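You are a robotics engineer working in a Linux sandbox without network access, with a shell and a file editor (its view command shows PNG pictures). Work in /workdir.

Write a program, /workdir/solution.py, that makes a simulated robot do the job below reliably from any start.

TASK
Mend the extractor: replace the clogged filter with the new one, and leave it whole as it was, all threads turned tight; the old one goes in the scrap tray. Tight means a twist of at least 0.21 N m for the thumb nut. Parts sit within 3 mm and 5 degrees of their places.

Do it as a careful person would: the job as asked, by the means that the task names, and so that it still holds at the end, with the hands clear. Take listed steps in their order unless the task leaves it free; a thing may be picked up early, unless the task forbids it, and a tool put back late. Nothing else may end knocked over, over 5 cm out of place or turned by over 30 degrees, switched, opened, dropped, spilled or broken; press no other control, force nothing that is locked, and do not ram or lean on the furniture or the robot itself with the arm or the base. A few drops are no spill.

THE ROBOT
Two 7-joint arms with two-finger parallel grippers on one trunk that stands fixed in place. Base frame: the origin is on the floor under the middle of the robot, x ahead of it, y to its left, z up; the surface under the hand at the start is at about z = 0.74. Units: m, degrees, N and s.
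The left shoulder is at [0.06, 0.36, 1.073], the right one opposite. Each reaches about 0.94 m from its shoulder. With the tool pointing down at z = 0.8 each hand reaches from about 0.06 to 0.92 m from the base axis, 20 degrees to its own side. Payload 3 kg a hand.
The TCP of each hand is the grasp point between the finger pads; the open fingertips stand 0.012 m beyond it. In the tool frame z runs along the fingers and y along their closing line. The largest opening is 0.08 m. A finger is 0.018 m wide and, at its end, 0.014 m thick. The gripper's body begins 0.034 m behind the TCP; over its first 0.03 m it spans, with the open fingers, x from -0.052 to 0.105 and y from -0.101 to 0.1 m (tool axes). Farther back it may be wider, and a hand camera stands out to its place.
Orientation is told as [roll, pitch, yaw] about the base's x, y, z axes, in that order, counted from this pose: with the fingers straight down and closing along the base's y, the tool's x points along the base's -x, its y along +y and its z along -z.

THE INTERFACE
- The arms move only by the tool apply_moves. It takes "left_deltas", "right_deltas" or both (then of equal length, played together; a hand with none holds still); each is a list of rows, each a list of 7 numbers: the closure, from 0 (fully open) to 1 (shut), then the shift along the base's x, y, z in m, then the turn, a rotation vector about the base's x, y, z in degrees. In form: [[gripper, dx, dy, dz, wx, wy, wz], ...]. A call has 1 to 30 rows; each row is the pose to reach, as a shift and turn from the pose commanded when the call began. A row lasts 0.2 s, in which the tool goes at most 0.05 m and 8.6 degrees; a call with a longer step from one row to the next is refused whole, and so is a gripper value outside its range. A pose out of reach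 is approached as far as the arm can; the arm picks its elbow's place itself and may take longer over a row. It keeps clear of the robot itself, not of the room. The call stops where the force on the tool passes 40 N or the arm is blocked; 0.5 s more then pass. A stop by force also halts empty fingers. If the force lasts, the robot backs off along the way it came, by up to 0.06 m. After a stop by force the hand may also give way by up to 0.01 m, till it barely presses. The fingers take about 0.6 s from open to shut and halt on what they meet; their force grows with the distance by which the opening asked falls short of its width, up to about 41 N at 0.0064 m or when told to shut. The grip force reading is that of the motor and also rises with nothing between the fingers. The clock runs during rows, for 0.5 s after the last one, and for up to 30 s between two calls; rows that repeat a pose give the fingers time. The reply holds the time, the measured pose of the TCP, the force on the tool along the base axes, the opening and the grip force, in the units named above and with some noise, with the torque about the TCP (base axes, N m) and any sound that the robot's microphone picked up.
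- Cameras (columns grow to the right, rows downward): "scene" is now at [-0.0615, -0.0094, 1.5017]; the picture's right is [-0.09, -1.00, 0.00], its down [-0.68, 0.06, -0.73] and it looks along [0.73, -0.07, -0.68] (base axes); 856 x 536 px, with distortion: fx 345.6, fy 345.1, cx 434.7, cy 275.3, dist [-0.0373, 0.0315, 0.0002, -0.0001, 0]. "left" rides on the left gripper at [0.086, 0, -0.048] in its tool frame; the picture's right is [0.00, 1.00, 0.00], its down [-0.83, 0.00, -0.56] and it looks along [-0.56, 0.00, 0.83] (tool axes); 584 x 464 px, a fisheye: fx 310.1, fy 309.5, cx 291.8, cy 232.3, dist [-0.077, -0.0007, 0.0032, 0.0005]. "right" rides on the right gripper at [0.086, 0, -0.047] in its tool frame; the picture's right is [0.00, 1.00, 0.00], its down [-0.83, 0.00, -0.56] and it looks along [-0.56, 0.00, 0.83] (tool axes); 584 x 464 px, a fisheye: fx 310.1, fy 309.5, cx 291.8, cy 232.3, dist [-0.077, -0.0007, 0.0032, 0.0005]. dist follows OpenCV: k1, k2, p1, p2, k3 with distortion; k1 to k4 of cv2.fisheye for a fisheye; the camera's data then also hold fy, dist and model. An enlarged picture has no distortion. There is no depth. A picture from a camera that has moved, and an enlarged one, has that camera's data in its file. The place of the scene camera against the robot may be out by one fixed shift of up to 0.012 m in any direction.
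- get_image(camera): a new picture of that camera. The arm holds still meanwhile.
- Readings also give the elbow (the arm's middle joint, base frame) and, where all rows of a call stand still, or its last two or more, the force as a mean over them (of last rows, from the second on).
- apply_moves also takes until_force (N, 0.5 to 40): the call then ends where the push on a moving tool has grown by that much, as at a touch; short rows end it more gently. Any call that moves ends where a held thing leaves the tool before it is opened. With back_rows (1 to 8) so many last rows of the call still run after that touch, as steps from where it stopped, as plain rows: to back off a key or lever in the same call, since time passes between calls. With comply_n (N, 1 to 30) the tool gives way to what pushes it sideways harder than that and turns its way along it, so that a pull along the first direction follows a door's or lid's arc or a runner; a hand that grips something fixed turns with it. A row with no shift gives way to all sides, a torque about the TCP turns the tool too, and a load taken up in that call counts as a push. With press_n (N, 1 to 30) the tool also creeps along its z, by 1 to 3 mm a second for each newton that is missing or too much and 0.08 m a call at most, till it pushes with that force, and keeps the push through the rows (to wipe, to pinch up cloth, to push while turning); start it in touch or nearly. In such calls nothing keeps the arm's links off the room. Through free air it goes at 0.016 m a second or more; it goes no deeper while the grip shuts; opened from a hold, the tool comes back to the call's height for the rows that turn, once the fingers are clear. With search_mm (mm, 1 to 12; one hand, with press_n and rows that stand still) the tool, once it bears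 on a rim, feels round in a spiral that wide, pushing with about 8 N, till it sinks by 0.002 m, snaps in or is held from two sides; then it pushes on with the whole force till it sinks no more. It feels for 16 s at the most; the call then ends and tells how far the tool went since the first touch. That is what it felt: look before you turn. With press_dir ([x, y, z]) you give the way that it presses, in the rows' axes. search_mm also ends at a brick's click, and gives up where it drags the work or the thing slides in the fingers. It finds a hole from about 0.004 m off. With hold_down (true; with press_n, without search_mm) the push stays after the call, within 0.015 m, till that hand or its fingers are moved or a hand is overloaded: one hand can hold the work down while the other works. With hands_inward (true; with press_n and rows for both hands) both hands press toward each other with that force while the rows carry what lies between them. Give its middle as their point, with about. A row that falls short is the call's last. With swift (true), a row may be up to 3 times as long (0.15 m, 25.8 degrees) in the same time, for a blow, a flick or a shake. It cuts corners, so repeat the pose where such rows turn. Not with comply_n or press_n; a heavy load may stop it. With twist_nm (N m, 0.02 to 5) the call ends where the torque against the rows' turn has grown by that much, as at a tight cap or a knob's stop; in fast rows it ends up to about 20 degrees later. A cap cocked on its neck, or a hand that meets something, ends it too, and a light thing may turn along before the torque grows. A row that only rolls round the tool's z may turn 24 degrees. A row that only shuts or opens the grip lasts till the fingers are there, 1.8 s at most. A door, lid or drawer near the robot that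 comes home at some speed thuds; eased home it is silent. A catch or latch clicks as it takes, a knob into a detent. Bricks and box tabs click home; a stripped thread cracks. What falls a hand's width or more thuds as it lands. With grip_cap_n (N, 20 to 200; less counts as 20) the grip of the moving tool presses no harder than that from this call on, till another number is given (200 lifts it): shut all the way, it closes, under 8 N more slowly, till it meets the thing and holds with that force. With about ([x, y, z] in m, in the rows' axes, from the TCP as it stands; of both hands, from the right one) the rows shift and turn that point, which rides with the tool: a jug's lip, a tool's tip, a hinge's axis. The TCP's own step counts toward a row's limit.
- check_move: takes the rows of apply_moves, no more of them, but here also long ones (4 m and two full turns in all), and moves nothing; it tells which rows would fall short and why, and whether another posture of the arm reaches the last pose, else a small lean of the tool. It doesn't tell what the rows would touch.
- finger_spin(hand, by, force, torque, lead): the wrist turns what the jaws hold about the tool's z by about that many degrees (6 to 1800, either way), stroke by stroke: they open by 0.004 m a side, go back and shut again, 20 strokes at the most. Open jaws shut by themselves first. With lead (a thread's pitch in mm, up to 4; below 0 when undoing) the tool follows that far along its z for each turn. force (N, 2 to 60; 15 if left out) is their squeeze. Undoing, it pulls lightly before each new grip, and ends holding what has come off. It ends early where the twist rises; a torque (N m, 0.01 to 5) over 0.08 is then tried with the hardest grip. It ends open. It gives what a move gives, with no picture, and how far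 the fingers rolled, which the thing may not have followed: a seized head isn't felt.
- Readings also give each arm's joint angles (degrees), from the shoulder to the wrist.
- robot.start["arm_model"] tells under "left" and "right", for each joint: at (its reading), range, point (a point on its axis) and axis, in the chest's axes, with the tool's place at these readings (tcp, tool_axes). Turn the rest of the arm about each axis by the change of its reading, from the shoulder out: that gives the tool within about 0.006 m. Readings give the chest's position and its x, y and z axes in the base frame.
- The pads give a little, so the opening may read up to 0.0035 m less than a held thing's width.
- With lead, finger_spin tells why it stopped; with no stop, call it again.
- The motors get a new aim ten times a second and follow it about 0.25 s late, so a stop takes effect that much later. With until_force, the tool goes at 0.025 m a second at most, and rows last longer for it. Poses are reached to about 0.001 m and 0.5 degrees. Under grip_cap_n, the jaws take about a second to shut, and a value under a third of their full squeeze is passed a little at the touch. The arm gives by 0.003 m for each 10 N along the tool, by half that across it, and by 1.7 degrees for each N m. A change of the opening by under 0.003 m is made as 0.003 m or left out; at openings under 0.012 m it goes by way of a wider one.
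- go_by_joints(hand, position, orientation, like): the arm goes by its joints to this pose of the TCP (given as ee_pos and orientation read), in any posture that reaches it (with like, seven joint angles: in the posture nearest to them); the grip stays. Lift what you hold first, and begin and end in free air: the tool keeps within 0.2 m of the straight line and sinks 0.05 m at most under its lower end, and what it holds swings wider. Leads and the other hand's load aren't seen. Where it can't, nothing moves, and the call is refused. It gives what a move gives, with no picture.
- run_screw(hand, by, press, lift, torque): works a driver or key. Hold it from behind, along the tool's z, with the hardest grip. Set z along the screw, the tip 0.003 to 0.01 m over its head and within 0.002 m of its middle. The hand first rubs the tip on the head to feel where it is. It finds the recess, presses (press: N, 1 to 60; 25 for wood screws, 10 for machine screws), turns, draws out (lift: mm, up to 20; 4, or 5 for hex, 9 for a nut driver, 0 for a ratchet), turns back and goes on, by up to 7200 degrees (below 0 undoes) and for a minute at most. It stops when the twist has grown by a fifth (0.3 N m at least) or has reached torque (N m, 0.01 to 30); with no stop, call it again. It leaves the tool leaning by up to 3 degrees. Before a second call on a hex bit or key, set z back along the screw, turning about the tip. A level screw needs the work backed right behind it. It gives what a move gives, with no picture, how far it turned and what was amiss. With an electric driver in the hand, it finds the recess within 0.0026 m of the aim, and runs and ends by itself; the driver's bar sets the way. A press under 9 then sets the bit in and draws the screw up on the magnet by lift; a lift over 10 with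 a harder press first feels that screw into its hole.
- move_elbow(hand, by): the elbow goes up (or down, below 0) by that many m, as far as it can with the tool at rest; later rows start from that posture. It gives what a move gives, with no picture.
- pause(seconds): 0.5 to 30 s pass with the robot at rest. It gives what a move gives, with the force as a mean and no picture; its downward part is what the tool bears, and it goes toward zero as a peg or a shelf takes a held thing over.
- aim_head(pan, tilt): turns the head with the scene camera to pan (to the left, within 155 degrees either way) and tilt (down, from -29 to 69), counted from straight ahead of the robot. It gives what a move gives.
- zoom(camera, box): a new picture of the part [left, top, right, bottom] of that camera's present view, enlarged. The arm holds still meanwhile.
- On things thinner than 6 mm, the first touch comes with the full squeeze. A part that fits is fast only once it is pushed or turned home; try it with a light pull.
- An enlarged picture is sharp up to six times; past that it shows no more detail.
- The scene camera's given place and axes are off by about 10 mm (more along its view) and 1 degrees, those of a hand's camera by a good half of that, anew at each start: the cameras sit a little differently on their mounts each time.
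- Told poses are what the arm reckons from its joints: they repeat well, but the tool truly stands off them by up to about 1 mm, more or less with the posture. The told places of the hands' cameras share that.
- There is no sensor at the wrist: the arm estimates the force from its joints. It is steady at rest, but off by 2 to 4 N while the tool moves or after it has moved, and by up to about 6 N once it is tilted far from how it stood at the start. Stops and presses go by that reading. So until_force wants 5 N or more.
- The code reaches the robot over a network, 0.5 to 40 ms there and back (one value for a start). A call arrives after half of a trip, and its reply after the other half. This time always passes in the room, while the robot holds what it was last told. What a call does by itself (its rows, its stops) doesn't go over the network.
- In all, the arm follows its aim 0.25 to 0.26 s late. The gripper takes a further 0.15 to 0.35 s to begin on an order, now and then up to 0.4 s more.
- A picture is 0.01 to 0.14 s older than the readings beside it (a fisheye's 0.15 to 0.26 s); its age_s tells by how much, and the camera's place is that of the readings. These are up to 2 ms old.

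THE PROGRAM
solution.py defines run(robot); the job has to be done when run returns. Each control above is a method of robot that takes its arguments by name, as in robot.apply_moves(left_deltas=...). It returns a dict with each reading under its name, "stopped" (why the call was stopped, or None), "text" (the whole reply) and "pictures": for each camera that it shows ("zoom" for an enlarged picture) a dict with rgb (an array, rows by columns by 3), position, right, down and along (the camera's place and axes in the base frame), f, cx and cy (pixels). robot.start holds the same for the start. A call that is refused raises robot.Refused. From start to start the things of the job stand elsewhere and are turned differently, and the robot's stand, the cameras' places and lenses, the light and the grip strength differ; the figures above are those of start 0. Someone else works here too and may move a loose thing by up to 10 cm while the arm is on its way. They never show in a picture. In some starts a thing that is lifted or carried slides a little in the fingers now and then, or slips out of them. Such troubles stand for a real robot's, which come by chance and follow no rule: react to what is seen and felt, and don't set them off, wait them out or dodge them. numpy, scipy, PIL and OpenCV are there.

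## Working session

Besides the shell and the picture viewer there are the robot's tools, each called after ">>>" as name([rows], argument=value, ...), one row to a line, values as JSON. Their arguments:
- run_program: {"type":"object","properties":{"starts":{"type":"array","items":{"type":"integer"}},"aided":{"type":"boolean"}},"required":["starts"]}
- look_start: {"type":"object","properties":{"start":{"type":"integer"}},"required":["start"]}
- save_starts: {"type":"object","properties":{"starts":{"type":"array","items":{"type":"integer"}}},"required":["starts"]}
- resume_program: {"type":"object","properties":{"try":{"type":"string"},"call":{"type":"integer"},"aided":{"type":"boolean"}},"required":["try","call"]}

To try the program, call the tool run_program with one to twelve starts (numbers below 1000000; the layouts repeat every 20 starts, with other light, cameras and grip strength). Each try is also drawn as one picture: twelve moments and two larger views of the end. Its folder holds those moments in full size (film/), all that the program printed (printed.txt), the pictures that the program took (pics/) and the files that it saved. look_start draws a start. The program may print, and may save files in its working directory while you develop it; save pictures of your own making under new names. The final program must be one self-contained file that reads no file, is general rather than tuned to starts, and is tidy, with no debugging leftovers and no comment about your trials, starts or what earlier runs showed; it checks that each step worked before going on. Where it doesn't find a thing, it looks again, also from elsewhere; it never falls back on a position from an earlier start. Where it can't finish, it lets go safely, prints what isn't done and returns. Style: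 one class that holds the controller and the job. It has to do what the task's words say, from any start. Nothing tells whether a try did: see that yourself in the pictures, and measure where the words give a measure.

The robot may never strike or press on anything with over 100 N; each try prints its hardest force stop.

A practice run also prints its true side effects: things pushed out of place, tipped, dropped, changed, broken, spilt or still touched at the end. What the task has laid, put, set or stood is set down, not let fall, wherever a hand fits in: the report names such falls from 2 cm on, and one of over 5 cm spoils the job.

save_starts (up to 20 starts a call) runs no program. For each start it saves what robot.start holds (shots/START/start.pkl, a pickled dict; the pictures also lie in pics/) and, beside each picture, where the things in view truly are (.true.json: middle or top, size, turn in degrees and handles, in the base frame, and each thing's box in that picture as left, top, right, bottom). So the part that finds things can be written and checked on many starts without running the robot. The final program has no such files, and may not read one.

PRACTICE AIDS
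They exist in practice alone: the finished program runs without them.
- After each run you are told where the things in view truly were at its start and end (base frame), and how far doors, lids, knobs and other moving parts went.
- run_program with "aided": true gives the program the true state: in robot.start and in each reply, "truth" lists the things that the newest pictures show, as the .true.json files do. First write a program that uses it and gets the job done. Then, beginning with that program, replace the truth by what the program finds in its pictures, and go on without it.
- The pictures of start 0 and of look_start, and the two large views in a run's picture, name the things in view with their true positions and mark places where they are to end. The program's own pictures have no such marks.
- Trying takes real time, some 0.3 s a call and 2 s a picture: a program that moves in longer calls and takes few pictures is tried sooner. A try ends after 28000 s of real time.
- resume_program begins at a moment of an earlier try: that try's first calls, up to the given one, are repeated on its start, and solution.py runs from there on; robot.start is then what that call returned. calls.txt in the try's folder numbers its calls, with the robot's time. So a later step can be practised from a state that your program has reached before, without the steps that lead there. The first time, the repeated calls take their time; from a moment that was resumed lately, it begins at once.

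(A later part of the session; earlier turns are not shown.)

```bash
cd /workdir && wc -l src/*.py dev/*.py && cat src/f_job.py
```

```text
  165 src/a_geom.py
   67 src/b_parts.py
  118 src/c_vision.py
   97 src/d_search.py
   69 src/e_arm.py
  695 src/f_job.py
   17 dev/a4.py
   15 dev/a5.py
   44 dev/dims.py
   32 dev/dims2.py
   21 dev/e1.py
   33 dev/e2.py
   22 dev/e3.py
   42 dev/e4.py
   61 dev/e5.py
   31 dev/e6.py
   27 dev/e7.py
   27 dev/e8.py
   15 dev/e9.py
    8 dev/ed.py
    5 dev/lib.py
   22 dev/show.py
   24 dev/t1.py
  108 dev/tail.py
    9 dev/vis.py
   47 dev/xlib.py
 1821 total
# ------------------------------------------------------------------------------------------ the job

CELL = 0.005
SPOTS = np.dstack(np.broadcast_arrays(*np.ogrid[0.25:1.1:CELL, -0.65:0.65:CELL], TABLE))
LEVEL = (0.01, 0.01, 0.01, 0.001, 0.001, 8)     # how far a fit may stray, for a thing that stands level
ANYHOW = (0.01, 0.01, 0.01, 12, 12, 12)
ROUGH = (0.008, 0.006, 0.004, 0.003)            # windows for a fit from a poor start


class ExtractorRepair:
    """Controls the robot and does the job. One hand works at a time while the other rests.

    A step that does not work out raises RuntimeError; it is then tried again from a new look.
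    """

    def __init__(self, robot):
        self.robot = robot
        self.readings = dict(robot.start)
        self.lenses = robot.start["pictures"]
        self.cameras = {hand: inv(self.measured(hand)) @ told_pose(self.lenses[hand]) for hand in SIDES}
        self.mounts = {camera: np.eye(4) for camera in self.lenses}
        self.rng = np.random.default_rng(0)
        self.hand = "left"
        self.aim = self.tool                        # the pose last commanded
        self.opening = WIDEST
        self.held = None                            # the grasp on the part in the fingers
        self.room = None                            # how far the bare table reaches around each of the SPOTS
        self.poses = {}                             # where each thing was last seen
        self.lost = set()                           # the things that are no longer there
        self.parked, self.seated = set(), set()
        self.threaded = dict.fromkeys(STUDS, THREAD)    # how far each nut is turned onto its stud
        self.tight = set()

    # ---- the steps of the job

    def run(self):
        for _ in range(3):
            try:
                self.repair()
                break
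            except RuntimeError as trouble:
                print(f"Setback: {trouble}.")
                self.let_go()
        with suppress(RuntimeError):
            self.rest()
        undone = [f"the {name} is not in its place" for name in SEATS if name not in self.seated]
        undone += [f"the {nut} is not tightened" for nut in STUDS if nut not in self.tight]
        print("Not done: " + "; ".join(undone) + "." if undone else "The filter is replaced.")

    def repair(self):
        """Do what is still undone."""
        if self.room is None:
            self.survey()
        if "cover" not in self.seated or any(self.is_trapped(nut) for nut in STUDS):
            self.open_up()
        self.bring("old filter", to_seat=True)
        for nut in STUDS:
            if nut not in self.seated:
                self.bring(nut)
        for name in ("new filter", "cover"):
            self.bring(name, to_seat=True)
        for nut in STUDS:
            self.bring(nut, to_seat=True)
        for nut in reversed(STUDS):
            if nut not in self.tight:
                self.retry(self.screw_on, nut)

    def open_up(self):
        for nut in STUDS:
            if self.threaded[nut] is not None:
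                self.retry(self.unscrew, nut)
            try:
                self.bring(nut)
            except RuntimeError:
                if not self.is_trapped(nut):
                    raise
        self.bring("cover")

    def is_trapped(self, nut):
        """Whether a loose nut may lie under the cover."""
        return self.threaded[nut] is None and nut not in self.parked and (
            nut in self.lost or self.poses[nut][2, 3] < self.poses["cover"][2, 3] - 0.01)

    def retry(self, step, *arguments, tries=3):
        for attempt in range(1, tries + 1):
            try:
                return step(*arguments)
            except RuntimeError as trouble:
                self.let_go()
                if attempt == tries:
                    raise
                print(f"Trying again: {trouble}.")

    def let_go(self):
        """Set down whatever is held, and take the hand clear."""
        with suppress(RuntimeError):
            if self.held:
                self.put(*self.choose([self.held], to_seat=False)[1:])
        with suppress(RuntimeError):
            if self.held:
                self.move(at_height(self.aim, TABLE + 0.015), step=0.01, until_force=7)
        self.held = None
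        with suppress(RuntimeError):
            self.set_fingers(self.reading("gripper_width") + 0.01)
            self.move(aloft(self.aim))

    # ---- moving the hand

    def reading(self, name):
        return self.readings[f"{self.hand}_{name}"]

    def measured(self, hand):
        return frame(self.readings[f"{hand}_ee_pos"], *self.readings[f"{hand}_orientation"][::-1]) @ DOWN

    @property
    def tool(self):
        return self.measured(self.hand)

    def call(self, control, **arguments):
        """Use a control of the robot, keep its readings, and notice if the held part has slipped out."""
        try:
            reply = control(**arguments)
        except self.robot.Refused as refusal:
            raise RuntimeError(f"a call was refused ({refusal})") from refusal
        self.readings.update(reply)
        if reply["stopped"]:
            self.aim = self.tool
        return reply

    def check_grip(self, stopped=None):
        if self.held and (self.reading("gripper_width") < 0.003 or "left the tool" in (stopped or "")):
            name = self.held.name
            self.poses[name], self.held = self.tool @ self.held.pose, None
            self.lost.add(name)
            raise RuntimeError(f"the {name} slipped out of the fingers")

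    def play(self, poses, openings=None, **options):
        """Run the hand through the poses, a row for each. Returns why it stopped, if it did."""
        openings = openings or [self.opening] * len(poses)
        for first in range(0, len(poses), 30):
            batch = slice(first, first + 30)
            rows = as_rows(self.aim, poses[batch], openings[batch])
            self.aim, self.opening = poses[batch][-1], openings[batch][-1]
            stopped = self.call(self.robot.apply_moves, **{f"{self.hand}_deltas": rows}, **options)["stopped"]
            self.check_grip(stopped)
            shift, turn = offset(self.aim, self.tool)
            if stopped or norm(shift) > 0.012 or norm(turn) > 5:
                self.aim = self.tool
                return stopped or "the hand fell short"
        return None

    def move(self, *goals, step=0.04, turn=8.0, **options):
        legs = zip((self.aim, *goals), goals)
        stopped = self.play([pose for leg in legs for pose in glide(self.hand, *leg, step, turn)], **options)
        if stopped:
            raise RuntimeError(stopped)

    def set_fingers(self, opening):
        self.play([self.aim], [min(opening, WIDEST)])

    def settle(self):
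        for _ in range(6):
            before = self.tool
            self.check_grip(self.call(self.robot.pause, seconds=0.5)["stopped"])
            shift, turn = offset(before, self.tool)
            if norm(shift) < 0.00025 and norm(turn) < 0.2:
                break
        self.aim = self.tool

    def move_exactly(self, goal):
        for _ in range(4):
            self.move(goal, step=0.008)
            self.settle()
            shift, turn = offset(self.tool, goal)
            if norm(shift[:2]) < 0.0003 and abs(shift[2]) < 0.0006 and norm(turn) < 0.35:
                break

    def travel(self, goal, opening=WIDEST):
        """Take the empty hand up, over everything and down to the goal."""
        if self.aim[2, 3] < TRAVEL - 0.005:
            self.move(aloft(self.aim))
        self.opening = opening
        self.move(aloft(goal), aloft(goal), goal)

    def rest(self):
        self.travel(tool_pose((0.3, 0.38 * SIDES[self.hand], 1.12)))

    def use(self, hand):
        if hand != self.hand:
            self.rest()
            self.hand = hand
            self.aim = self.tool

    def use_hand_for(self, point, goal=None):
        """Take the hand that reaches a point, and best a goal too."""
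        def strain(hand):
            there, onward = stretch(hand, point), stretch(hand, point if goal is None else goal)
            return 10 * max(there - 0.785, 0) + max(there, onward, 0.72) - 0.02 * (hand == self.hand)
        self.use(min(SIDES, key=strain))

    # ---- looking

    def obstacles(self, but):
        return [(SHAPES[name], pose) for name, pose in self.poses.items()
                if name != but and name not in self.lost and not (self.held and name == self.held.name)]

    def solids(self, but):
        return [solid for shape, pose in self.obstacles(but) for solid in solids_at(shape, pose)]

    def zoom(self, camera, middle, half, blockers=()):
        middle = np.clip(middle, half, np.array(self.lenses[camera]["rgb"].shape[1::-1]) - half)
        box = np.rint(np.r_[middle - half, middle + half]).astype(int).tolist()
        picture = self.call(self.robot.zoom, camera=camera, box=box)["pictures"]["zoom"]
        return make_view(picture, self.mounts[camera], blockers)

    def look(self, point, radius):
        """The hand's view of what lies within a radius of a point."""
        lens, camera = self.lenses[self.hand], self.tool @ self.cameras[self.hand] @ self.mounts[self.hand]
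        blockers = solids_at(hand_model(round(self.reading("gripper_width"), 3)).seen, self.tool)
        half = np.clip(lens["f"] * radius / norm(point - camera[:3, 3]), 40, 180)
        return self.zoom(self.hand, project(lens, camera, point), half, blockers)

    def look_from(self, point, radius, yaw, height=TRAVEL):
        """Look at a point from above, as near as the arm reaches; yaw counts from the arm's own direction."""
        shoulder = SHOULDERS[self.hand]
        place = shoulder[:2] + unit((point - shoulder)[:2]) * np.clip(stretch(self.hand, point) - 0.01, 0.33, 0.75)
        self.travel(tool_pose((*place, height), heading(point - shoulder) + yaw * SIDES[self.hand]))
        self.settle()
        return self.look(point, radius)

    def look_around(self, point, radius, yaws, height=TRAVEL):
        now = (yaw_of(self.hand, self.aim) - heading(point - SHOULDERS[self.hand])) * SIDES[self.hand]
        return [self.look_from(point, radius, yaw, height) for yaw in sorted(yaws, reverse=bool(now > np.mean(yaws)))]

    def overviews(self):
        """Views of the table from the head with the arms out of the way: ahead, then to each side."""
        for pan in (0, 25, -25):
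            self.rest()
            self.call(self.robot.aim_head, pan=pan, tilt=46)
            self.call(self.robot.pause, seconds=1)
            yield self.zoom("scene", (self.lenses["scene"]["cx"], self.lenses["scene"]["cy"]), 225)

    def fits(self, name, views, starts, freedom, **options):
        """The fits of a thing from these starts that could be it, best first."""
        shape, solids = SHAPES[name], self.solids(name)
        fits = [fit_edges(views, shape, start, freedom, solids, **options) for start in starts]
        fits = [fit for fit in fits if fit.support > 0.45 and fit.edges > 20
                and distance_to(solids, placed(fit.pose, [shape.hull.middle]))[0] > -0.001 - (shape is BODY)
                and (shape is BODY or colour_share(views, shape, fit.pose, solids) > 0.5)]
        return sorted(fits, key=lambda fit: -fit.evidence)

    def candidates(self, name, views, **options):
        solids = [] if name == "extractor" else self.solids(name)

        def allowed(points):
            seen = np.any([~hidden(points, view.pose[:3, 3], solids + view.blockers) for view in views], axis=0)
            on_table = np.all((points[:, :2] > SPOTS[0, 0, :2]) & (points[:, :2] < SPOTS[-1, -1, :2]), axis=1)
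            return seen & on_table & (points[:, 2] > TABLE) & (distance_to(solids, points) > -0.001)
        return search(views, SHAPES[name], allowed, self.rng, **options)

    def spot(self, name, view, height=0.0):
        """Where a thing that stands upright at about this height is in one view, if it is there."""
        fits = self.fits(name, [view], self.candidates(name, [view], heights=(height,)), LEVEL, windows=ROUGH)
        return fits[0].pose if fits else None

    def recognise(self, name, views, guess=None):
        """The pose of a thing in two views, however it lies, if it is there."""
        shape, loose = SHAPES[name], name in SEATS

        def best(starts):
            starts = [start @ alike for start in starts for alike in shape.lookalikes]
            return self.fits(name, views, starts, ANYHOW if loose else LEVEL)[:1]
        fits = best([] if guess is None else [guess])
        if not fits or fits[0].support < (0.7 if loose else 0.55):
            anyhow = dict(rests=(0, 0, 30, 60, 90, 90, 120, 150, 180), heights=np.arange(-0.04, 0.13, 0.004).clip(0))
            fits += best(self.candidates(name, views, **(anyhow if loose else {})))
        if not fits:
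            return None
        pose = max(fits, key=lambda fit: fit.evidence).pose
        askew = np.degrees(np.cross(pose[:3, 2], [0, 0, np.sign(pose[2, 2])]))
        pose, freedom = (moved(pose, turn=askew), LEVEL) if norm(askew) < 3 else (pose, ANYHOW)
        return fit_edges(views, shape, pose, freedom, self.solids(name), (0.0015, 0.001, 0.001)).pose

    def guesses(self, name):
        """Places to look for a thing: where it was, around there from all sides, and what the head sees."""
        shape, last = SHAPES[name], self.poses[name]
        if name not in self.lost:
            yield last, (-45, 45)
        point = np.r_[last[:2, 3], TABLE + 0.03]
        for yaws in ((-45, 45), (-160, -80), (20, 100)):
            self.use_hand_for(point)
            views = self.look_around(point, 0.2, yaws, TRAVEL + 0.08)
            pose = self.recognise(name, views)
            if pose is not None:
                yield pose, yaws
        for view in self.overviews():
            rests = (0, 90, 180) if name in SEATS else (0,)
            for pose in self.candidates(name, [view], rests=rests, count=4)[::2]:
                yield pose, (-45, 45)

    def locate(self, name):
        """Measure a thing from two sides with the hand's camera."""
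        shape, last = SHAPES[name], self.poses[name]
        for guess, yaws in self.guesses(name):
            middle = placed(guess, shape.middle)
            if stretch(self.hand, middle) > 0.8:
                self.use_hand_for(middle)
            pose = self.recognise(name, self.look_around(middle, 0.7 * shape.radius + 0.03, yaws), guess)
            if pose is not None:
< truncated lines 338-437 >
...in @ shape.grip @ tool_pose(pitch=pitch) @ frame((0, 0, -0.005))
            if tilt(tool @ DOWN) > 62 or (shape is COVER and quarters % 2):
                continue
            lowest = max(floor + 0.0015 - placed(tool, hand.points)[:, 2].min(), 0)
            grasps += [SimpleNamespace(name=name, tool=raised(tool, lift), twin=twin, pitch=pitch, quarters=quarters,
                                       cost=4 * abs(quarters) + abs(pitch - 90 * quarters) / 60 + 100 * lift)
                       for lift in np.arange(lowest, 0.0105, 0.003)]
        found = []
        for grasp in sorted(grasps, key=lambda grasp: grasp.cost):
            if found and grasp.cost > min(other.cost for other in found) + 0.2:
                break
            if not any(other.twin is grasp.twin and other.pitch == grasp.pitch for other in found):
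                grasp.cost += self.effort(name, grasp.tool)
                grasp.pose = inv(grasp.tool) @ pose
                if grasp.cost < np.inf and clearance(hand, grasp.tool, [(shape, pose)]) > 0.001:
                    found.append(grasp)
        return sorted(found, key=lambda grasp: grasp.cost)[:5]

    def seat_of(self, name):
        return self.poses[SEATS[name].holder] @ SEATS[name].pose

    def free_spots(self, name):
        """Bare places of the table for a part: near it, away from the edge, and in reach of the hand to seat it."""
        here, seat = self.poses[name][:3, 3], self.seat_of(name)[:3, 3]
        room = np.minimum(self.room, distance_to(self.solids(name), SPOTS + [0, 0, 0.005])) - SHAPES[name].radius
        cost = norm((SPOTS - here)[..., :2], axis=2) + 3 * (0.075 - room).clip(0) + 30 * (0.015 - room).clip(0)
        cost += 1.5 * (SPOTS[self.room > 0, 0].min() + 0.2 - SPOTS[..., 0]).clip(0)
        seating = self.hand if stretch(self.hand, seat) < 0.76 else min(SIDES, key=lambda hand: stretch(hand, seat))
        for hand in (self.hand, seating):
            cost += 5 * (abs(stretch(hand, SPOTS) - 0.54) - 0.14).clip(0)
        for _ in range(3):
            spot = SPOTS.reshape(-1, 3)[cost.argmin()]
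            yield spot, cost.min()
            cost[norm(SPOTS - spot, axis=2) < 0.08] = np.inf

    def destinations(self, grasp, spots):
        """Poses of the hand that put the grasped part on its seat, or else as upright as it gets on these spots."""
        shape = SHAPES[grasp.name]
        if not spots and abs(grasp.pitch) <= (0 if shape is NUT else 30):
            for twin in [grasp.twin] if shape is COVER else shape.twins:
                yield self.seat_of(grasp.name) @ twin @ inv(grasp.pose @ grasp.twin), 0
        for (spot, cost), yaw in product(spots, range(0, 360, 30)):
            tool = tool_pose(spot, yaw, min(grasp.pitch - 90 * grasp.quarters, 52))
            lowest = min(placed(tool @ grasp.pose, shape.points)[:, 2].min(),
                         placed(tool, hand_model(shape.width + 0.013).points)[:, 2].min() - 0.002)
            yield raised(tool, TABLE - lowest), 5 * cost

    def in_reach(self, *tools):
        goals = [pose for tool in tools for pose in (aloft(tool), tool, aloft(tool))]
        poses = [pose for leg in zip((self.aim, *goals), goals) for pose in glide(self.hand, *leg, 1.0, 60)]
        rows = as_rows(self.aim, poses, [self.opening] * len(poses))
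        return "fall short" not in self.call(self.robot.check_move, **{f"{self.hand}_deltas": rows})["text"]

    def choose(self, grasps, to_seat):
        """The easiest grasp with its destination, and whether that is the part's seat."""
        for direct in (True, False) if to_seat else (False,):
            spots = [] if direct or not grasps else list(self.free_spots(grasps[0].name))
            plans = [(grasp.cost + cost + abs(yaw_of(self.hand, tool) - yaw_of(self.hand, grasp.tool)) / 120, grasp, tool)
                     for grasp in grasps for tool, cost in self.destinations(grasp, spots)]
            plans.sort(key=lambda plan: plan[0])
            for first in range(0, len(plans), 40):
                rated = [(cost + self.effort(grasp.name, tool), grasp, tool) for cost, grasp, tool in plans[first:first + 40]]
                for cost, grasp, tool in sorted(rated, key=lambda plan: plan[0])[:8]:
                    if cost < np.inf and self.in_reach(*([] if self.held else [grasp.tool]), tool):
                        return grasp, tool @ grasp.pose, direct
        raise RuntimeError("the hand cannot get at the part")

    # ---- moving a part

    def is_seated(self, name):
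        shape, seat = SHAPES[name], SEATS[name]
        local = inv(self.seat_of(name)) @ self.poses[name]
        off = placed(local, shape.middle) - shape.middle
        askew = min(norm(offset(np.eye(4), local @ twin)[1]) if shape is COVER else tilt(local @ twin) for twin in shape.twins)
        return norm(off[:2]) < seat.tolerance and abs(off[2]) < 0.0025 and askew < 3

    def is_parked(self, name):
        return tilt(self.poses[name]) < 3 and self.poses[name][2, 3] < TABLE + 0.003

    def bring(self, name, to_seat=False):
        """Move a part to its seat, or else to a free spot of the table, and see that it is there."""
        done = self.seated if to_seat else self.parked
        if name not in done:
            self.seated.discard(name)
            self.parked.discard(name)
            self.retry(self.shift, name, to_seat, tries=6)
            done.add(name)

    def shift(self, name, to_seat):
        """A part that lies on its side or back, or too far for one arm, goes by way of the table."""
        arrived = False
        for _ in range(6):
            self.use_hand_for(self.poses[name][:3, 3], self.seat_of(name)[:3, 3] if to_seat else None)
            self.locate(name)
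            if to_seat and not (arrived and self.is_seated(name)):
                self.locate_holder(name)
            if arrived and (self.is_seated(name) if to_seat else self.is_parked(name)):
                return
            grasp, goal, direct = self.choose(self.grasps(name), to_seat)
            self.pick(grasp)
            self.put(goal, direct)
            arrived = direct or not to_seat
        raise RuntimeError(f"the {name} does not stay as it is put")

    def locate_holder(self, name):
        if stretch(self.hand, self.seat_of(name)[:3, 3]) < 0.81:
            hand = self.hand
            self.locate(SEATS[name].holder)
            self.use(hand)

    def grip(self, name, tool):
        """Come down on a part from above and shut the fingers on it."""
        width = SHAPES[name].width
        self.travel(raised(tool, 0.045), width + 0.013)
        self.confirm(name, 0.002)
        self.move(tool, step=0.01, until_force=12)
        self.move_exactly(tool)
        self.set_fingers(0)
        if abs(self.reading("gripper_width") - width) > 0.004:
            raise RuntimeError(f"the fingers missed the {name}")

    def pick(self, grasp):
        self.grip(grasp.name, grasp.tool)
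        self.held = grasp
        grasp.seen = self.look_at_held(grasp.pose).pose

    def look_at_held(self, start):
        """A fit of the held part in the tool frame; the fingers leave it free only in their own plane."""
        shape = SHAPES[self.held.name]
        view = self.look(placed(self.tool @ start, shape.middle), shape.radius + 0.012)
        view.pose = self.cameras[self.hand] @ self.mounts[self.hand]
        view.blockers = hand_model(shape.width).seen.solids
        starts = [moved(start, (0, 0, slide), (0, swing, 0)) for slide, swing in ((0, 0), (0.005, 0), (0, 12), (0, -12))]
        fits = [fit_edges([view], shape, pose, (0.005, 0.0005, 0.005, 0.5, 10, 0.5)) for pose in starts]
        return max(fits, key=lambda fit: fit.support + 0.05 * (fit is fits[0]))

    def follow_slide(self):
        """Allow for how far the held part has slid in the fingers since the last look."""
        fit = self.look_at_held(self.held.seen)
        shift, turn = offset(self.held.seen, fit.pose)
        if fit.support > 0.4 and (norm(shift) > 0.0005 or norm(turn) > 1):
            self.held.pose = fit.pose @ inv(self.held.seen) @ self.held.pose
            self.held.seen = fit.pose

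    def carry(self, goal):
        """Take the held part to above its goal, no higher than it takes to clear what is on the way."""
        shape, obstacles = SHAPES[self.held.name], self.obstacles(None)
        path = [self.aim] + glide(self.hand, self.aim, goal @ inv(self.held.pose), 0.015, 6)
        heights = []
        for tool in path:
            while min(clearance(hand_model(shape.width), tool, obstacles),
                      clearance(shape, tool @ self.held.pose, obstacles)) < 0.012:
                tool = raised(tool, 0.004)
            heights.append(tool[2, 3])
        heights = ndimage.maximum_filter1d(heights, 3)
        heights = np.minimum(np.maximum.accumulate(heights), np.maximum.accumulate(heights[::-1])[::-1])
        self.move(at_height(path[0], heights[0]), step=0.008)
        self.move(*map(at_height, path[1:], heights[1:]), step=0.025)

    def lower(self, tool):
        """Sink in small steps toward a pose till the part bears. Returns how far above the pose that was."""
        spare = clearance(hand_model(SHAPES[self.held.name].width), tool, [])
        for height in np.arange(self.aim[2, 3] - tool[2, 3] - 0.0012, -min(spare, 0.006), -0.0012):
            self.move(raised(tool, height))
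            if self.tool[2, 3] - self.aim[2, 3] > 0.0017:
                break
        return self.tool[2, 3] - tool[2, 3]

    def put(self, goal, on_seat):
        """Carry the held part to its goal and set it down. Where a seat doesn't take it, feel around."""
        name = self.held.name
        seat = SEATS[name]
        self.carry(goal)
        if on_seat:
            self.confirm(seat.holder, seat.tolerance / 2 + 0.002)
        asides = [(0, 0), *circle(seat.play, 6), *circle(2 * seat.play, 8)] if on_seat else [(0, 0)]
        for aside in asides:
            self.follow_slide()
            tool = moved(goal, (*aside, 0)) @ inv(self.held.pose)
            above = raised(tool, seat.depth * on_seat + 0.003)
            self.move_exactly(above)
            if self.lower(tool) < 0.0025 or not on_seat:
                break
            self.move(above)
        else:
            raise RuntimeError(f"the {name} does not go into its place")
        self.poses[name], self.held = self.tool @ self.held.pose, None
        self.move(at_height(self.aim, self.tool[2, 3]))
        self.set_fingers(SHAPES[name].width + 0.013)
        self.move(raised(self.aim, 0.04), step=0.02)

    # ---- turning the nuts

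    def take_nut(self, nut, way):
        """Grip a nut on its stud, wound up for strokes of a quarter turn that pass the cover's handle."""
        self.use_hand_for(self.poses[nut][:3, 3])
        self.locate(nut)
        top = placed(self.poses[nut], (0, 0, 0.015))
        easy = easy_yaw(self.hand, top)
        tool = tool_pose(top, easy + wrapped(heading(self.poses["cover"][:3, 0]) - easy, 180) - 45 * way)
        self.grip(nut, tool)
        return tool

    def centred(self, start):
        """The aim, moved to where the shut fingers feel the nut, so that they don't drag the extractor about."""
        closing = self.tool[:3, 1] * [1, 1, 0]
        felt = 0.8 * closing * (closing @ offset(self.aim, self.tool)[0])
        return felt + 0.05 * offset(self.aim, start)[0] * [1, 1, 0]

    def turn_nut(self, nut, angle, rate=22.5, **options):
        """Turn the gripped nut along its thread, by rate for each row. Returns whether the twist stopped it."""
        start = self.aim
        angles = np.linspace(0, angle, int(np.ceil(abs(angle) / rate)) + 1)[1:]
        stopped = self.play([moved(start, (0, 0, LEAD * turn), (0, 0, turn)) for turn in angles], **options)
        self.threaded[nut] -= offset(start, self.aim)[1][2]
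        if stopped and "torque" not in stopped:
            raise RuntimeError(stopped)
        return bool(stopped)

    def regrip(self, nut, angle, shift):
        """Open, turn the wrist back and shut again."""
        back = [moved(self.aim, turn=(0, 0, turn)) for turn in np.linspace(0, angle, 5)]
        stopped = self.play(back + [moved(back[-1], shift)] * 2, [NUT.width + 0.0105] * 6 + [0])
        if stopped or abs(self.reading("gripper_width") - NUT.width) > 0.003:
            raise RuntimeError(f"the fingers lost the {nut}")

    def release_nut(self, nut):
        self.poses[nut] = self.tool @ inv(raised(NUT.grip, 0.005) @ DOWN)
        self.set_fingers(NUT.width + 0.013)
        self.move(raised(self.aim, 0.04), step=0.02)

    def comes_off(self):
        """Whether the gripped nut follows a light pull."""
        start, before = self.aim, self.tool[2, 3]
        self.move(raised(start, 0.003), step=0.002)
        risen = self.tool[2, 3] - before
        self.move(start, step=0.002)
        return risen > 0.0019

    def unscrew(self, nut):
        """Turn a nut till it lies loose on the tip of its stud."""
        self.tight.discard(nut)
        start = self.take_nut(nut, 1)
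        for _ in range(40):
            shift = self.centred(start)
            self.turn_nut(nut, 90)
            shift += self.centred(start)
            if self.threaded[nut] < -45 and self.comes_off():
                self.threaded[nut] = None
                return self.release_nut(nut)
            self.regrip(nut, -90, shift)
        raise RuntimeError(f"the {nut} does not come off")

    def twist(self):
        return np.mean([self.call(self.robot.pause, seconds=0.5)[f"{self.hand}_moment"][2] for _ in range(8)])

    def screw_on(self, nut):
        """Run a nut down till the twist rises, then go on in small steps till it measures tight."""
        self.threaded[nut] = self.threaded[nut] or 0
        start = self.take_nut(nut, -1)
        shift, idle, twist = self.centred(start), [], 0
        while twist < TIGHT:
            if self.threaded[nut] > THREAD + 720:
                self.threaded[nut] = 0
                raise RuntimeError(f"the {nut} does not get tight")
            left = 90 + offset(start, self.aim)[1][2]
            if left < 2:
                self.regrip(nut, 90, shift + self.centred(start))
                shift = self.centred(start)
                continue
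            early = self.threaded[nut] < THREAD - 225
            if twist > 0.12 or self.turn_nut(nut, -left, 22.6 if early else 8, twist_nm=0.3 if early else 0.2):
                self.turn_nut(nut, -4)
                twist = self.twist() - np.sum(idle) / (len(idle) + 3)
            elif early:
                idle.append(self.reading("moment")[2])
        self.release_nut(nut)
        self.locate(nut)
        height = self.poses[nut][2, 3] - self.poses["cover"][2, 3] - 0.005
        if abs(height) > 0.002 or tilt(self.poses[nut]) > 4:
            raise RuntimeError(f"the {nut} is tight but not down on the cover")
        self.tight.add(nut)
        print(f"The {nut} is tight at {twist:.2f} N m.")


def run(robot):
    ExtractorRepair(robot).run()
```

```bash
cd /workdir && cat src/a_geom.py src/b_parts.py src/e_arm.py
```

```text
"""Replace the clogged filter of a fume extractor with a two-armed robot.

Every part has a small solid model. The models are fitted to the edges in the pictures to tell
where things are, and the same solids keep grasps and paths clear. Poses are 4 x 4 matrices in the
base frame; a part's origin is the middle of its underside. Units: m, degrees, N and s.
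"""
from collections import namedtuple
from contextlib import suppress
from functools import lru_cache
from itertools import product
from types import SimpleNamespace

import cv2
import numpy as np
from numpy.linalg import inv, norm
from scipy import ndimage
from scipy.spatial.transform import Rotation

TABLE = 0.74
TRAVEL = TABLE + 0.19   # at this height an empty hand passes over everything of the job
SIDES = {"left": 1, "right": -1}
SHOULDERS = {hand: np.array([0.06, 0.36 * side, 1.073]) for hand, side in SIDES.items()}
WIDEST = 0.08           # the gripper's largest opening
MOUNT_PLAY = (0.005, 0.005, 0.006, 0.6, 0.6, 0.6)   # how far a hand's camera may sit off its told place


# ---------------------------------------------------------------------------------------- geometry

def frame(position=(0, 0, 0), yaw=0.0, pitch=0.0, roll=0.0):
    pose = np.eye(4)
    pose[:3, :3] = Rotation.from_euler("xyz", [roll, pitch, yaw], degrees=True).as_matrix()
    pose[:3, 3] = position
    return pose


def moved(pose, shift=(0, 0, 0), turn=(0, 0, 0)):
    """The pose shifted, and turned about its own origin by a rotation vector, in base axes."""
    result = pose.copy()
    result[:3, :3] = Rotation.from_rotvec(turn, degrees=True).as_matrix() @ pose[:3, :3]
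    result[:3, 3] += shift
    return result


def raised(pose, height):
    return moved(pose, (0, 0, height))


def at_height(pose, z):
    return raised(pose, z - pose[2, 3])


def offset(start, end):
    """The shift and the rotation vector that lead from one pose to another."""
    turn = Rotation.from_matrix(end[:3, :3] @ start[:3, :3].T).as_rotvec(degrees=True)
    return end[:3, 3] - start[:3, 3], turn


def placed(pose, points):
    return np.asarray(points) @ pose[:3, :3].T + pose[:3, 3]


def unit(vectors):
    return vectors / np.maximum(norm(vectors, axis=-1, keepdims=True), 1e-12)


def wrapped(angle, period=360.0):
    return (angle + period / 2) % period - period / 2


def heading(vector):
    return np.degrees(np.arctan2(vector[1], vector[0]))


def tilt(pose):
    """The angle between the pose's z axis and straight up."""
    return np.degrees(np.arccos(np.clip(pose[2, 2], -1, 1)))


# ------------------------------------------------------------------------------------ solid models

def circle(radius, corners=24, x=0.0):
    angles = np.arange(corners) * 2 * np.pi / corners
    return np.c_[x + radius * np.cos(angles), radius * np.sin(angles)]


def rectangle(length, width, x=0.0, y=0.0):
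    return np.array([[1, 1], [-1, 1], [-1, -1], [1, -1]]) * [length / 2, width / 2] + [x, y]


def edge(start, end, side_a, side_b, sharp, spacing):
    """Samples of an edge as rows of: point, direction, the normals of its two faces, sharpness."""
    count = max(1, round(norm(end - start) / spacing))
    return [np.r_[start + (end - start) * (i + 0.5) / count, unit(end - start), side_a, side_b, sharp]
            for i in range(count)]


def prism(outline, bottom, top, spacing=0.005, sharp=True):
    """A convex upright prism. Edges that are not sharp show only as part of its silhouette."""
    up = np.array([0.0, 0.0, 1.0])
    low, high = (np.c_[outline, np.full(len(outline), z)] for z in (bottom, top))
    sides = unit(np.cross(np.roll(low, -1, axis=0) - low, up))
    edges = []
    for i in range(len(outline)):
        edges += edge(low[i - 1], low[i], sides[i - 1], -up, sharp, spacing)
        edges += edge(high[i - 1], high[i], sides[i - 1], up, sharp, spacing)
        edges += edge(low[i], high[i], sides[i - 1], sides[i], False, spacing)
    planes = np.vstack([np.c_[sides, -np.sum(sides * low, axis=1)], [0, 0, 1, -top], [0, 0, -1, bottom]])
    return SimpleNamespace(edges=edges, solids=[planes])


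def marking(outline, height, facing=1.0):
    """An outline on a level face, such as the mouth of a hole."""
    corners, normal = np.c_[outline, np.full(len(outline), height)], [0, 0, facing]
    edges = [row for i in range(len(corners))
             for row in edge(corners[i - 1], corners[i], normal, normal, True, 0.005)]
    return SimpleNamespace(edges=edges, solids=[])


def model(*pieces, **traits):
    edges = np.array([row for piece in pieces for row in piece.edges])
    points = edges[:, :3]
    middle = (points.min(axis=0) + points.max(axis=0)) / 2
    return SimpleNamespace(points=points, directions=edges[:, 3:6], side_a=edges[:, 6:9], side_b=edges[:, 9:12],
                           sharp=edges[:, 12] > 0, middle=middle, size=np.ptp(points, axis=0),
                           radius=norm(points - middle, axis=1).max(),
                           solids=[solid for piece in pieces for solid in piece.solids], **traits)


def solids_at(shape, pose):
    back = inv(pose)
    return [planes @ back for planes in shape.solids]


def distance_to(solids, points):
    """How far each point is at least from the nearest solid; negative inside."""
    result = np.full(points.shape[:-1], np.inf)
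    for planes in solids:
        result = np.minimum(result, (points @ planes[:, :3].T + planes[:, 3]).max(axis=-1))
    return result


def clearance(shape, pose, obstacles):
    """The gap, up to 0.02 m, between a shape and the table or the obstacles: pairs of shape and pose."""
    gap = min(0.02, placed(pose, shape.points)[:, 2].min() - TABLE)
    for other, place in obstacles:
        between = inv(place) @ pose
        for body, points in ((other, placed(between, shape.points)), (shape, placed(inv(between), other.points))):
            near = np.all(abs(points - body.middle) < body.size / 2 + 0.02, axis=1)
            if near.any():
                gap = min(gap, distance_to(body.solids, points[near]).min())
    return gap


def hidden(points, eye, solids):
    """Whether a solid stands between each point and the eye."""
    result = np.zeros(len(points), bool)
    for planes in solids:
        depth = points @ planes[:, :3].T + planes[:, 3] + 0.0003
        rate = (eye - points) @ planes[:, :3].T + 1e-12
        crossing = -depth / rate
        enters = np.where(rate < 0, crossing, 0.0).max(axis=1, initial=0.003)
        leaves = np.where(rate > 0, crossing, 1.0).min(axis=1, initial=1.0)
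        result |= enters < leaves
    return result

# --------------------------------------------------------------------------------------- the parts

def tint(rgb, hue):
    """How clearly each pixel has a strong colour of this hue, from 0 to 1."""
    hues, saturation, value = cv2.split(cv2.cvtColor(rgb / 255, cv2.COLOR_RGB2HSV))
    return (np.clip(2.5 - abs(wrapped(hues - hue)) / 7, 0, 1) * np.clip((saturation - 0.4) / 0.25, 0, 1)
            * np.clip((value - 0.15) / 0.15, 0, 1))


def darkness(rgb):
    """How much darker each pixel is than the table, from 0 to 1."""
    value = rgb.max(axis=2) + 1
    return np.clip(np.log(np.percentile(value, 75) / value), 0, 1).astype(np.float32)


def turns(count, flip=None):
    """The turns about the z axis in so many steps; with flip, also upside down about that height."""
    spins = [frame(yaw=360 * i / count) for i in range(count)]
    return spins + ([] if flip is None else [frame((0, 0, 2 * flip), roll=180) @ spin for spin in spins])


STUDS = {"first nut": -0.055, "second nut": 0.055}
KNOB, PLATE = circle(0.014, 12), rectangle(0.136, 0.058)

# The coarse search goes by hull and colour, and cannot tell the lookalikes of a pose apart. The twins of a
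# pose are the same to every eye. The fingers close on the grip along its y axis, to that width.
NUT = model(prism(KNOB, 0.005, 0.015, 0.0025), prism(circle(0.006, 16), 0, 0.005, 0.0025),
            marking(circle(0.0032, 12), 0.015), marking(circle(0.0032, 12), 0, -1),
            hull=model(prism(KNOB, 0.005, 0.015)), colour=darkness, lookalikes=turns(1, 0.01), twins=turns(12),
            grip=frame((0, 0, 0.01), 15), width=0.0265)
COVER = model(prism(PLATE, 0, 0.005), prism(rectangle(0.047, 0.0135), 0.005, 0.023, 0.003, sharp=False),
              hull=model(prism(PLATE, 0, 0.005, 0.014)), colour=lambda rgb: tint(rgb, 45),
              lookalikes=turns(1, 0.0025), twins=turns(2), grip=frame((0, 0, 0.0145)), width=0.013)
FILTER = model(prism(circle(0.028, 36), 0, 0.002), prism(circle(0.028, 36), 0.058, 0.06),
               prism(circle(0.0269, 36), 0.002, 0.058, 0.003, sharp=False),
               marking(circle(0.0146), 0.06), marking(circle(0.0146), 0, -1),
               hull=model(prism(circle(0.028, 16), 0, 0.06, 0.013)), colour=darkness, lookalikes=turns(1),
               twins=turns(24, 0.03), grip=frame((0, 0, 0.043)), width=0.055)
BODY = model(prism(rectangle(0.151, 0.106), 0.001, 0.047, 0.015, sharp=False),
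             prism(circle(0.0317, 36), 0.048, 0.0535),
             *[prism(circle(0.006, 16, x), 0.048, 0.108, 0.004) for x in STUDS.values()],
             *[prism(circle(0.003, 16, x), 0.108, 0.1225, 0.001, sharp=False) for x in STUDS.values()],
             hull=model(prism(circle(0.0317, 16), 0.048, 0.0535, 0.01)), colour=darkness,
             lookalikes=turns(24)[:12], twins=turns(2))
TRAY = model(*[prism(rectangle(0.139, 0.0045, y=y), 0.001, 0.0295, 0.008) for y in (-0.0572, 0.0572)],
             *[prism(rectangle(0.0045, 0.119, x=x), 0.001, 0.0295, 0.008) for x in (-0.0672, 0.0672)],
             hull=model(prism(rectangle(0.139, 0.119), 0, 0.03, 0.02)), colour=lambda rgb: tint(rgb, 0),
             lookalikes=turns(4)[:2], twins=turns(2))
SHAPES = {"extractor": BODY, "scrap tray": TRAY, "cover": COVER, "old filter": FILTER, "new filter": FILTER,
          **dict.fromkeys(STUDS, NUT)}

# Where the parts sit in the whole extractor.
ASSEMBLY = {"extractor": frame(), "old filter": frame((0, 0, 0.048)), "cover": frame((0, 0, 0.108)),
            **{nut: frame((x, 0, 0.113)) for nut, x in STUDS.items()}}

# Where each part is to be put on its holder, how deep it slides in, and how far off it may be set and may sit.
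Seat = namedtuple("Seat", "holder pose depth play tolerance")
SEATS = {"old filter": Seat("scrap tray", frame((0, 0, 0.004)), 0.002, 0.008, 0.05),
         "new filter": Seat("extractor", ASSEMBLY["old filter"], 0.0055, 0.002, 0.003),
         "cover": Seat("extractor", ASSEMBLY["cover"], 0.016, 0.002, 0.003),
         **{nut: Seat("extractor", raised(ASSEMBLY[nut], 0.006), 0.005, 0.0013, 0.003) for nut in STUDS}}

LEAD = 0.001 / 360      # of the studs, for each degree
THREAD = 6 * 360        # from the first bite of a nut to the cover
TIGHT = 0.35            # the twist that the nuts get, well over the 0.21 N m that they need


# ----------------------------------------------------------------------------------------- the arms

DOWN = np.diag([-1.0, 1.0, -1.0, 1.0])


def tool_pose(position=(0, 0, 0), yaw=0.0, pitch=0.0):
    """The fingers point down; a pitch about their closing line tips the camera's side up."""
    return frame(position, yaw) @ DOWN @ frame(pitch=pitch)


def aloft(tool):
    return at_height(tool, max(tool[2, 3], TRAVEL))


@lru_cache
def hand_model(opening):
    """The hand in the tool frame; seen is the part of it that shows in its own camera."""
    seen = [prism(rectangle(width, thickness, y=side * (opening / 2 + gap + thickness / 2)), back, front, 0.007)
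            for side in (-1, 1) for width, thickness, gap, back, front in
            ((0.018, 0.014, 0, -0.006, 0.012), (0.02, 0.026, 0.004, -0.018, -0.006), (0.022, 0.026, 0.014, -0.034, -0.018))]
    seen.append(prism(rectangle(0.064, 0.206), -0.13, -0.034, 0.015))
    return model(*seen, prism(rectangle(0.146, 0.044, x=0.018), -0.1, -0.0435, 0.015),
                 prism(rectangle(0.03, 0.044, x=0.097), -0.1, -0.06, 0.015),
                 prism(circle(0.09, 8), -0.28, -0.13, 0.05), seen=model(*seen))


def wrist(hand, tool):
    """About where the forearm ends: behind the hand, and off its axis toward the elbow."""
    behind, axis = placed(tool, (0, 0, -0.207)), tool[:3, 2]
    to_elbow = (SHOULDERS[hand] - behind) / 2 + [0, 0, 0.2]
    return behind + 0.088 * unit(to_elbow - to_elbow @ axis * axis)


def easy_yaw(hand, point):
    """The tool's yaw at which the last joint is in the middle of its range."""
    return heading(point - SHOULDERS[hand]) - 45 * SIDES[hand]


def yaw_of(hand, tool):
    """The tool's yaw, counted the way round that the last joint can take."""
    _, _, z, w = Rotation.from_matrix((tool @ DOWN)[:3, :3]).as_quat()
    easy = easy_yaw(hand, wrist(hand, tool))
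    return easy + wrapped(2 * heading((w, z)) - easy)


def stretch(hand, points):
    return norm(points[..., :2] - SHOULDERS[hand][:2], axis=-1)


def glide(hand, start, end, step, turn):
    """Poses from one to another, no more than a step and a turn apart."""
    ends = []
    for tool in (start, end):
        yaw = yaw_of(hand, tool)
        ends.append(np.r_[tool[:3, 3], yaw, offset(tool_pose(yaw=yaw), tool)[1]])
    way = ends[1] - ends[0]
    count = int(max(norm(way[:3]) / step, (abs(way[3]) + norm(way[4:])) / turn)) + 1
    return [moved(tool_pose(state[:3], state[3]), turn=state[4:]) for state in np.linspace(*ends, count + 1)[1:]]


def as_rows(start, poses, openings):
    rows, last = [], np.zeros(3)
    for pose, opening in zip(poses, openings):
        shift, turn = offset(start, pose)
        last = min(turn, turn - 360 * unit(turn), key=lambda way: norm(way - last))
        rows.append(np.r_[1 - opening / WIDEST, shift, last].tolist())
    return rows
```

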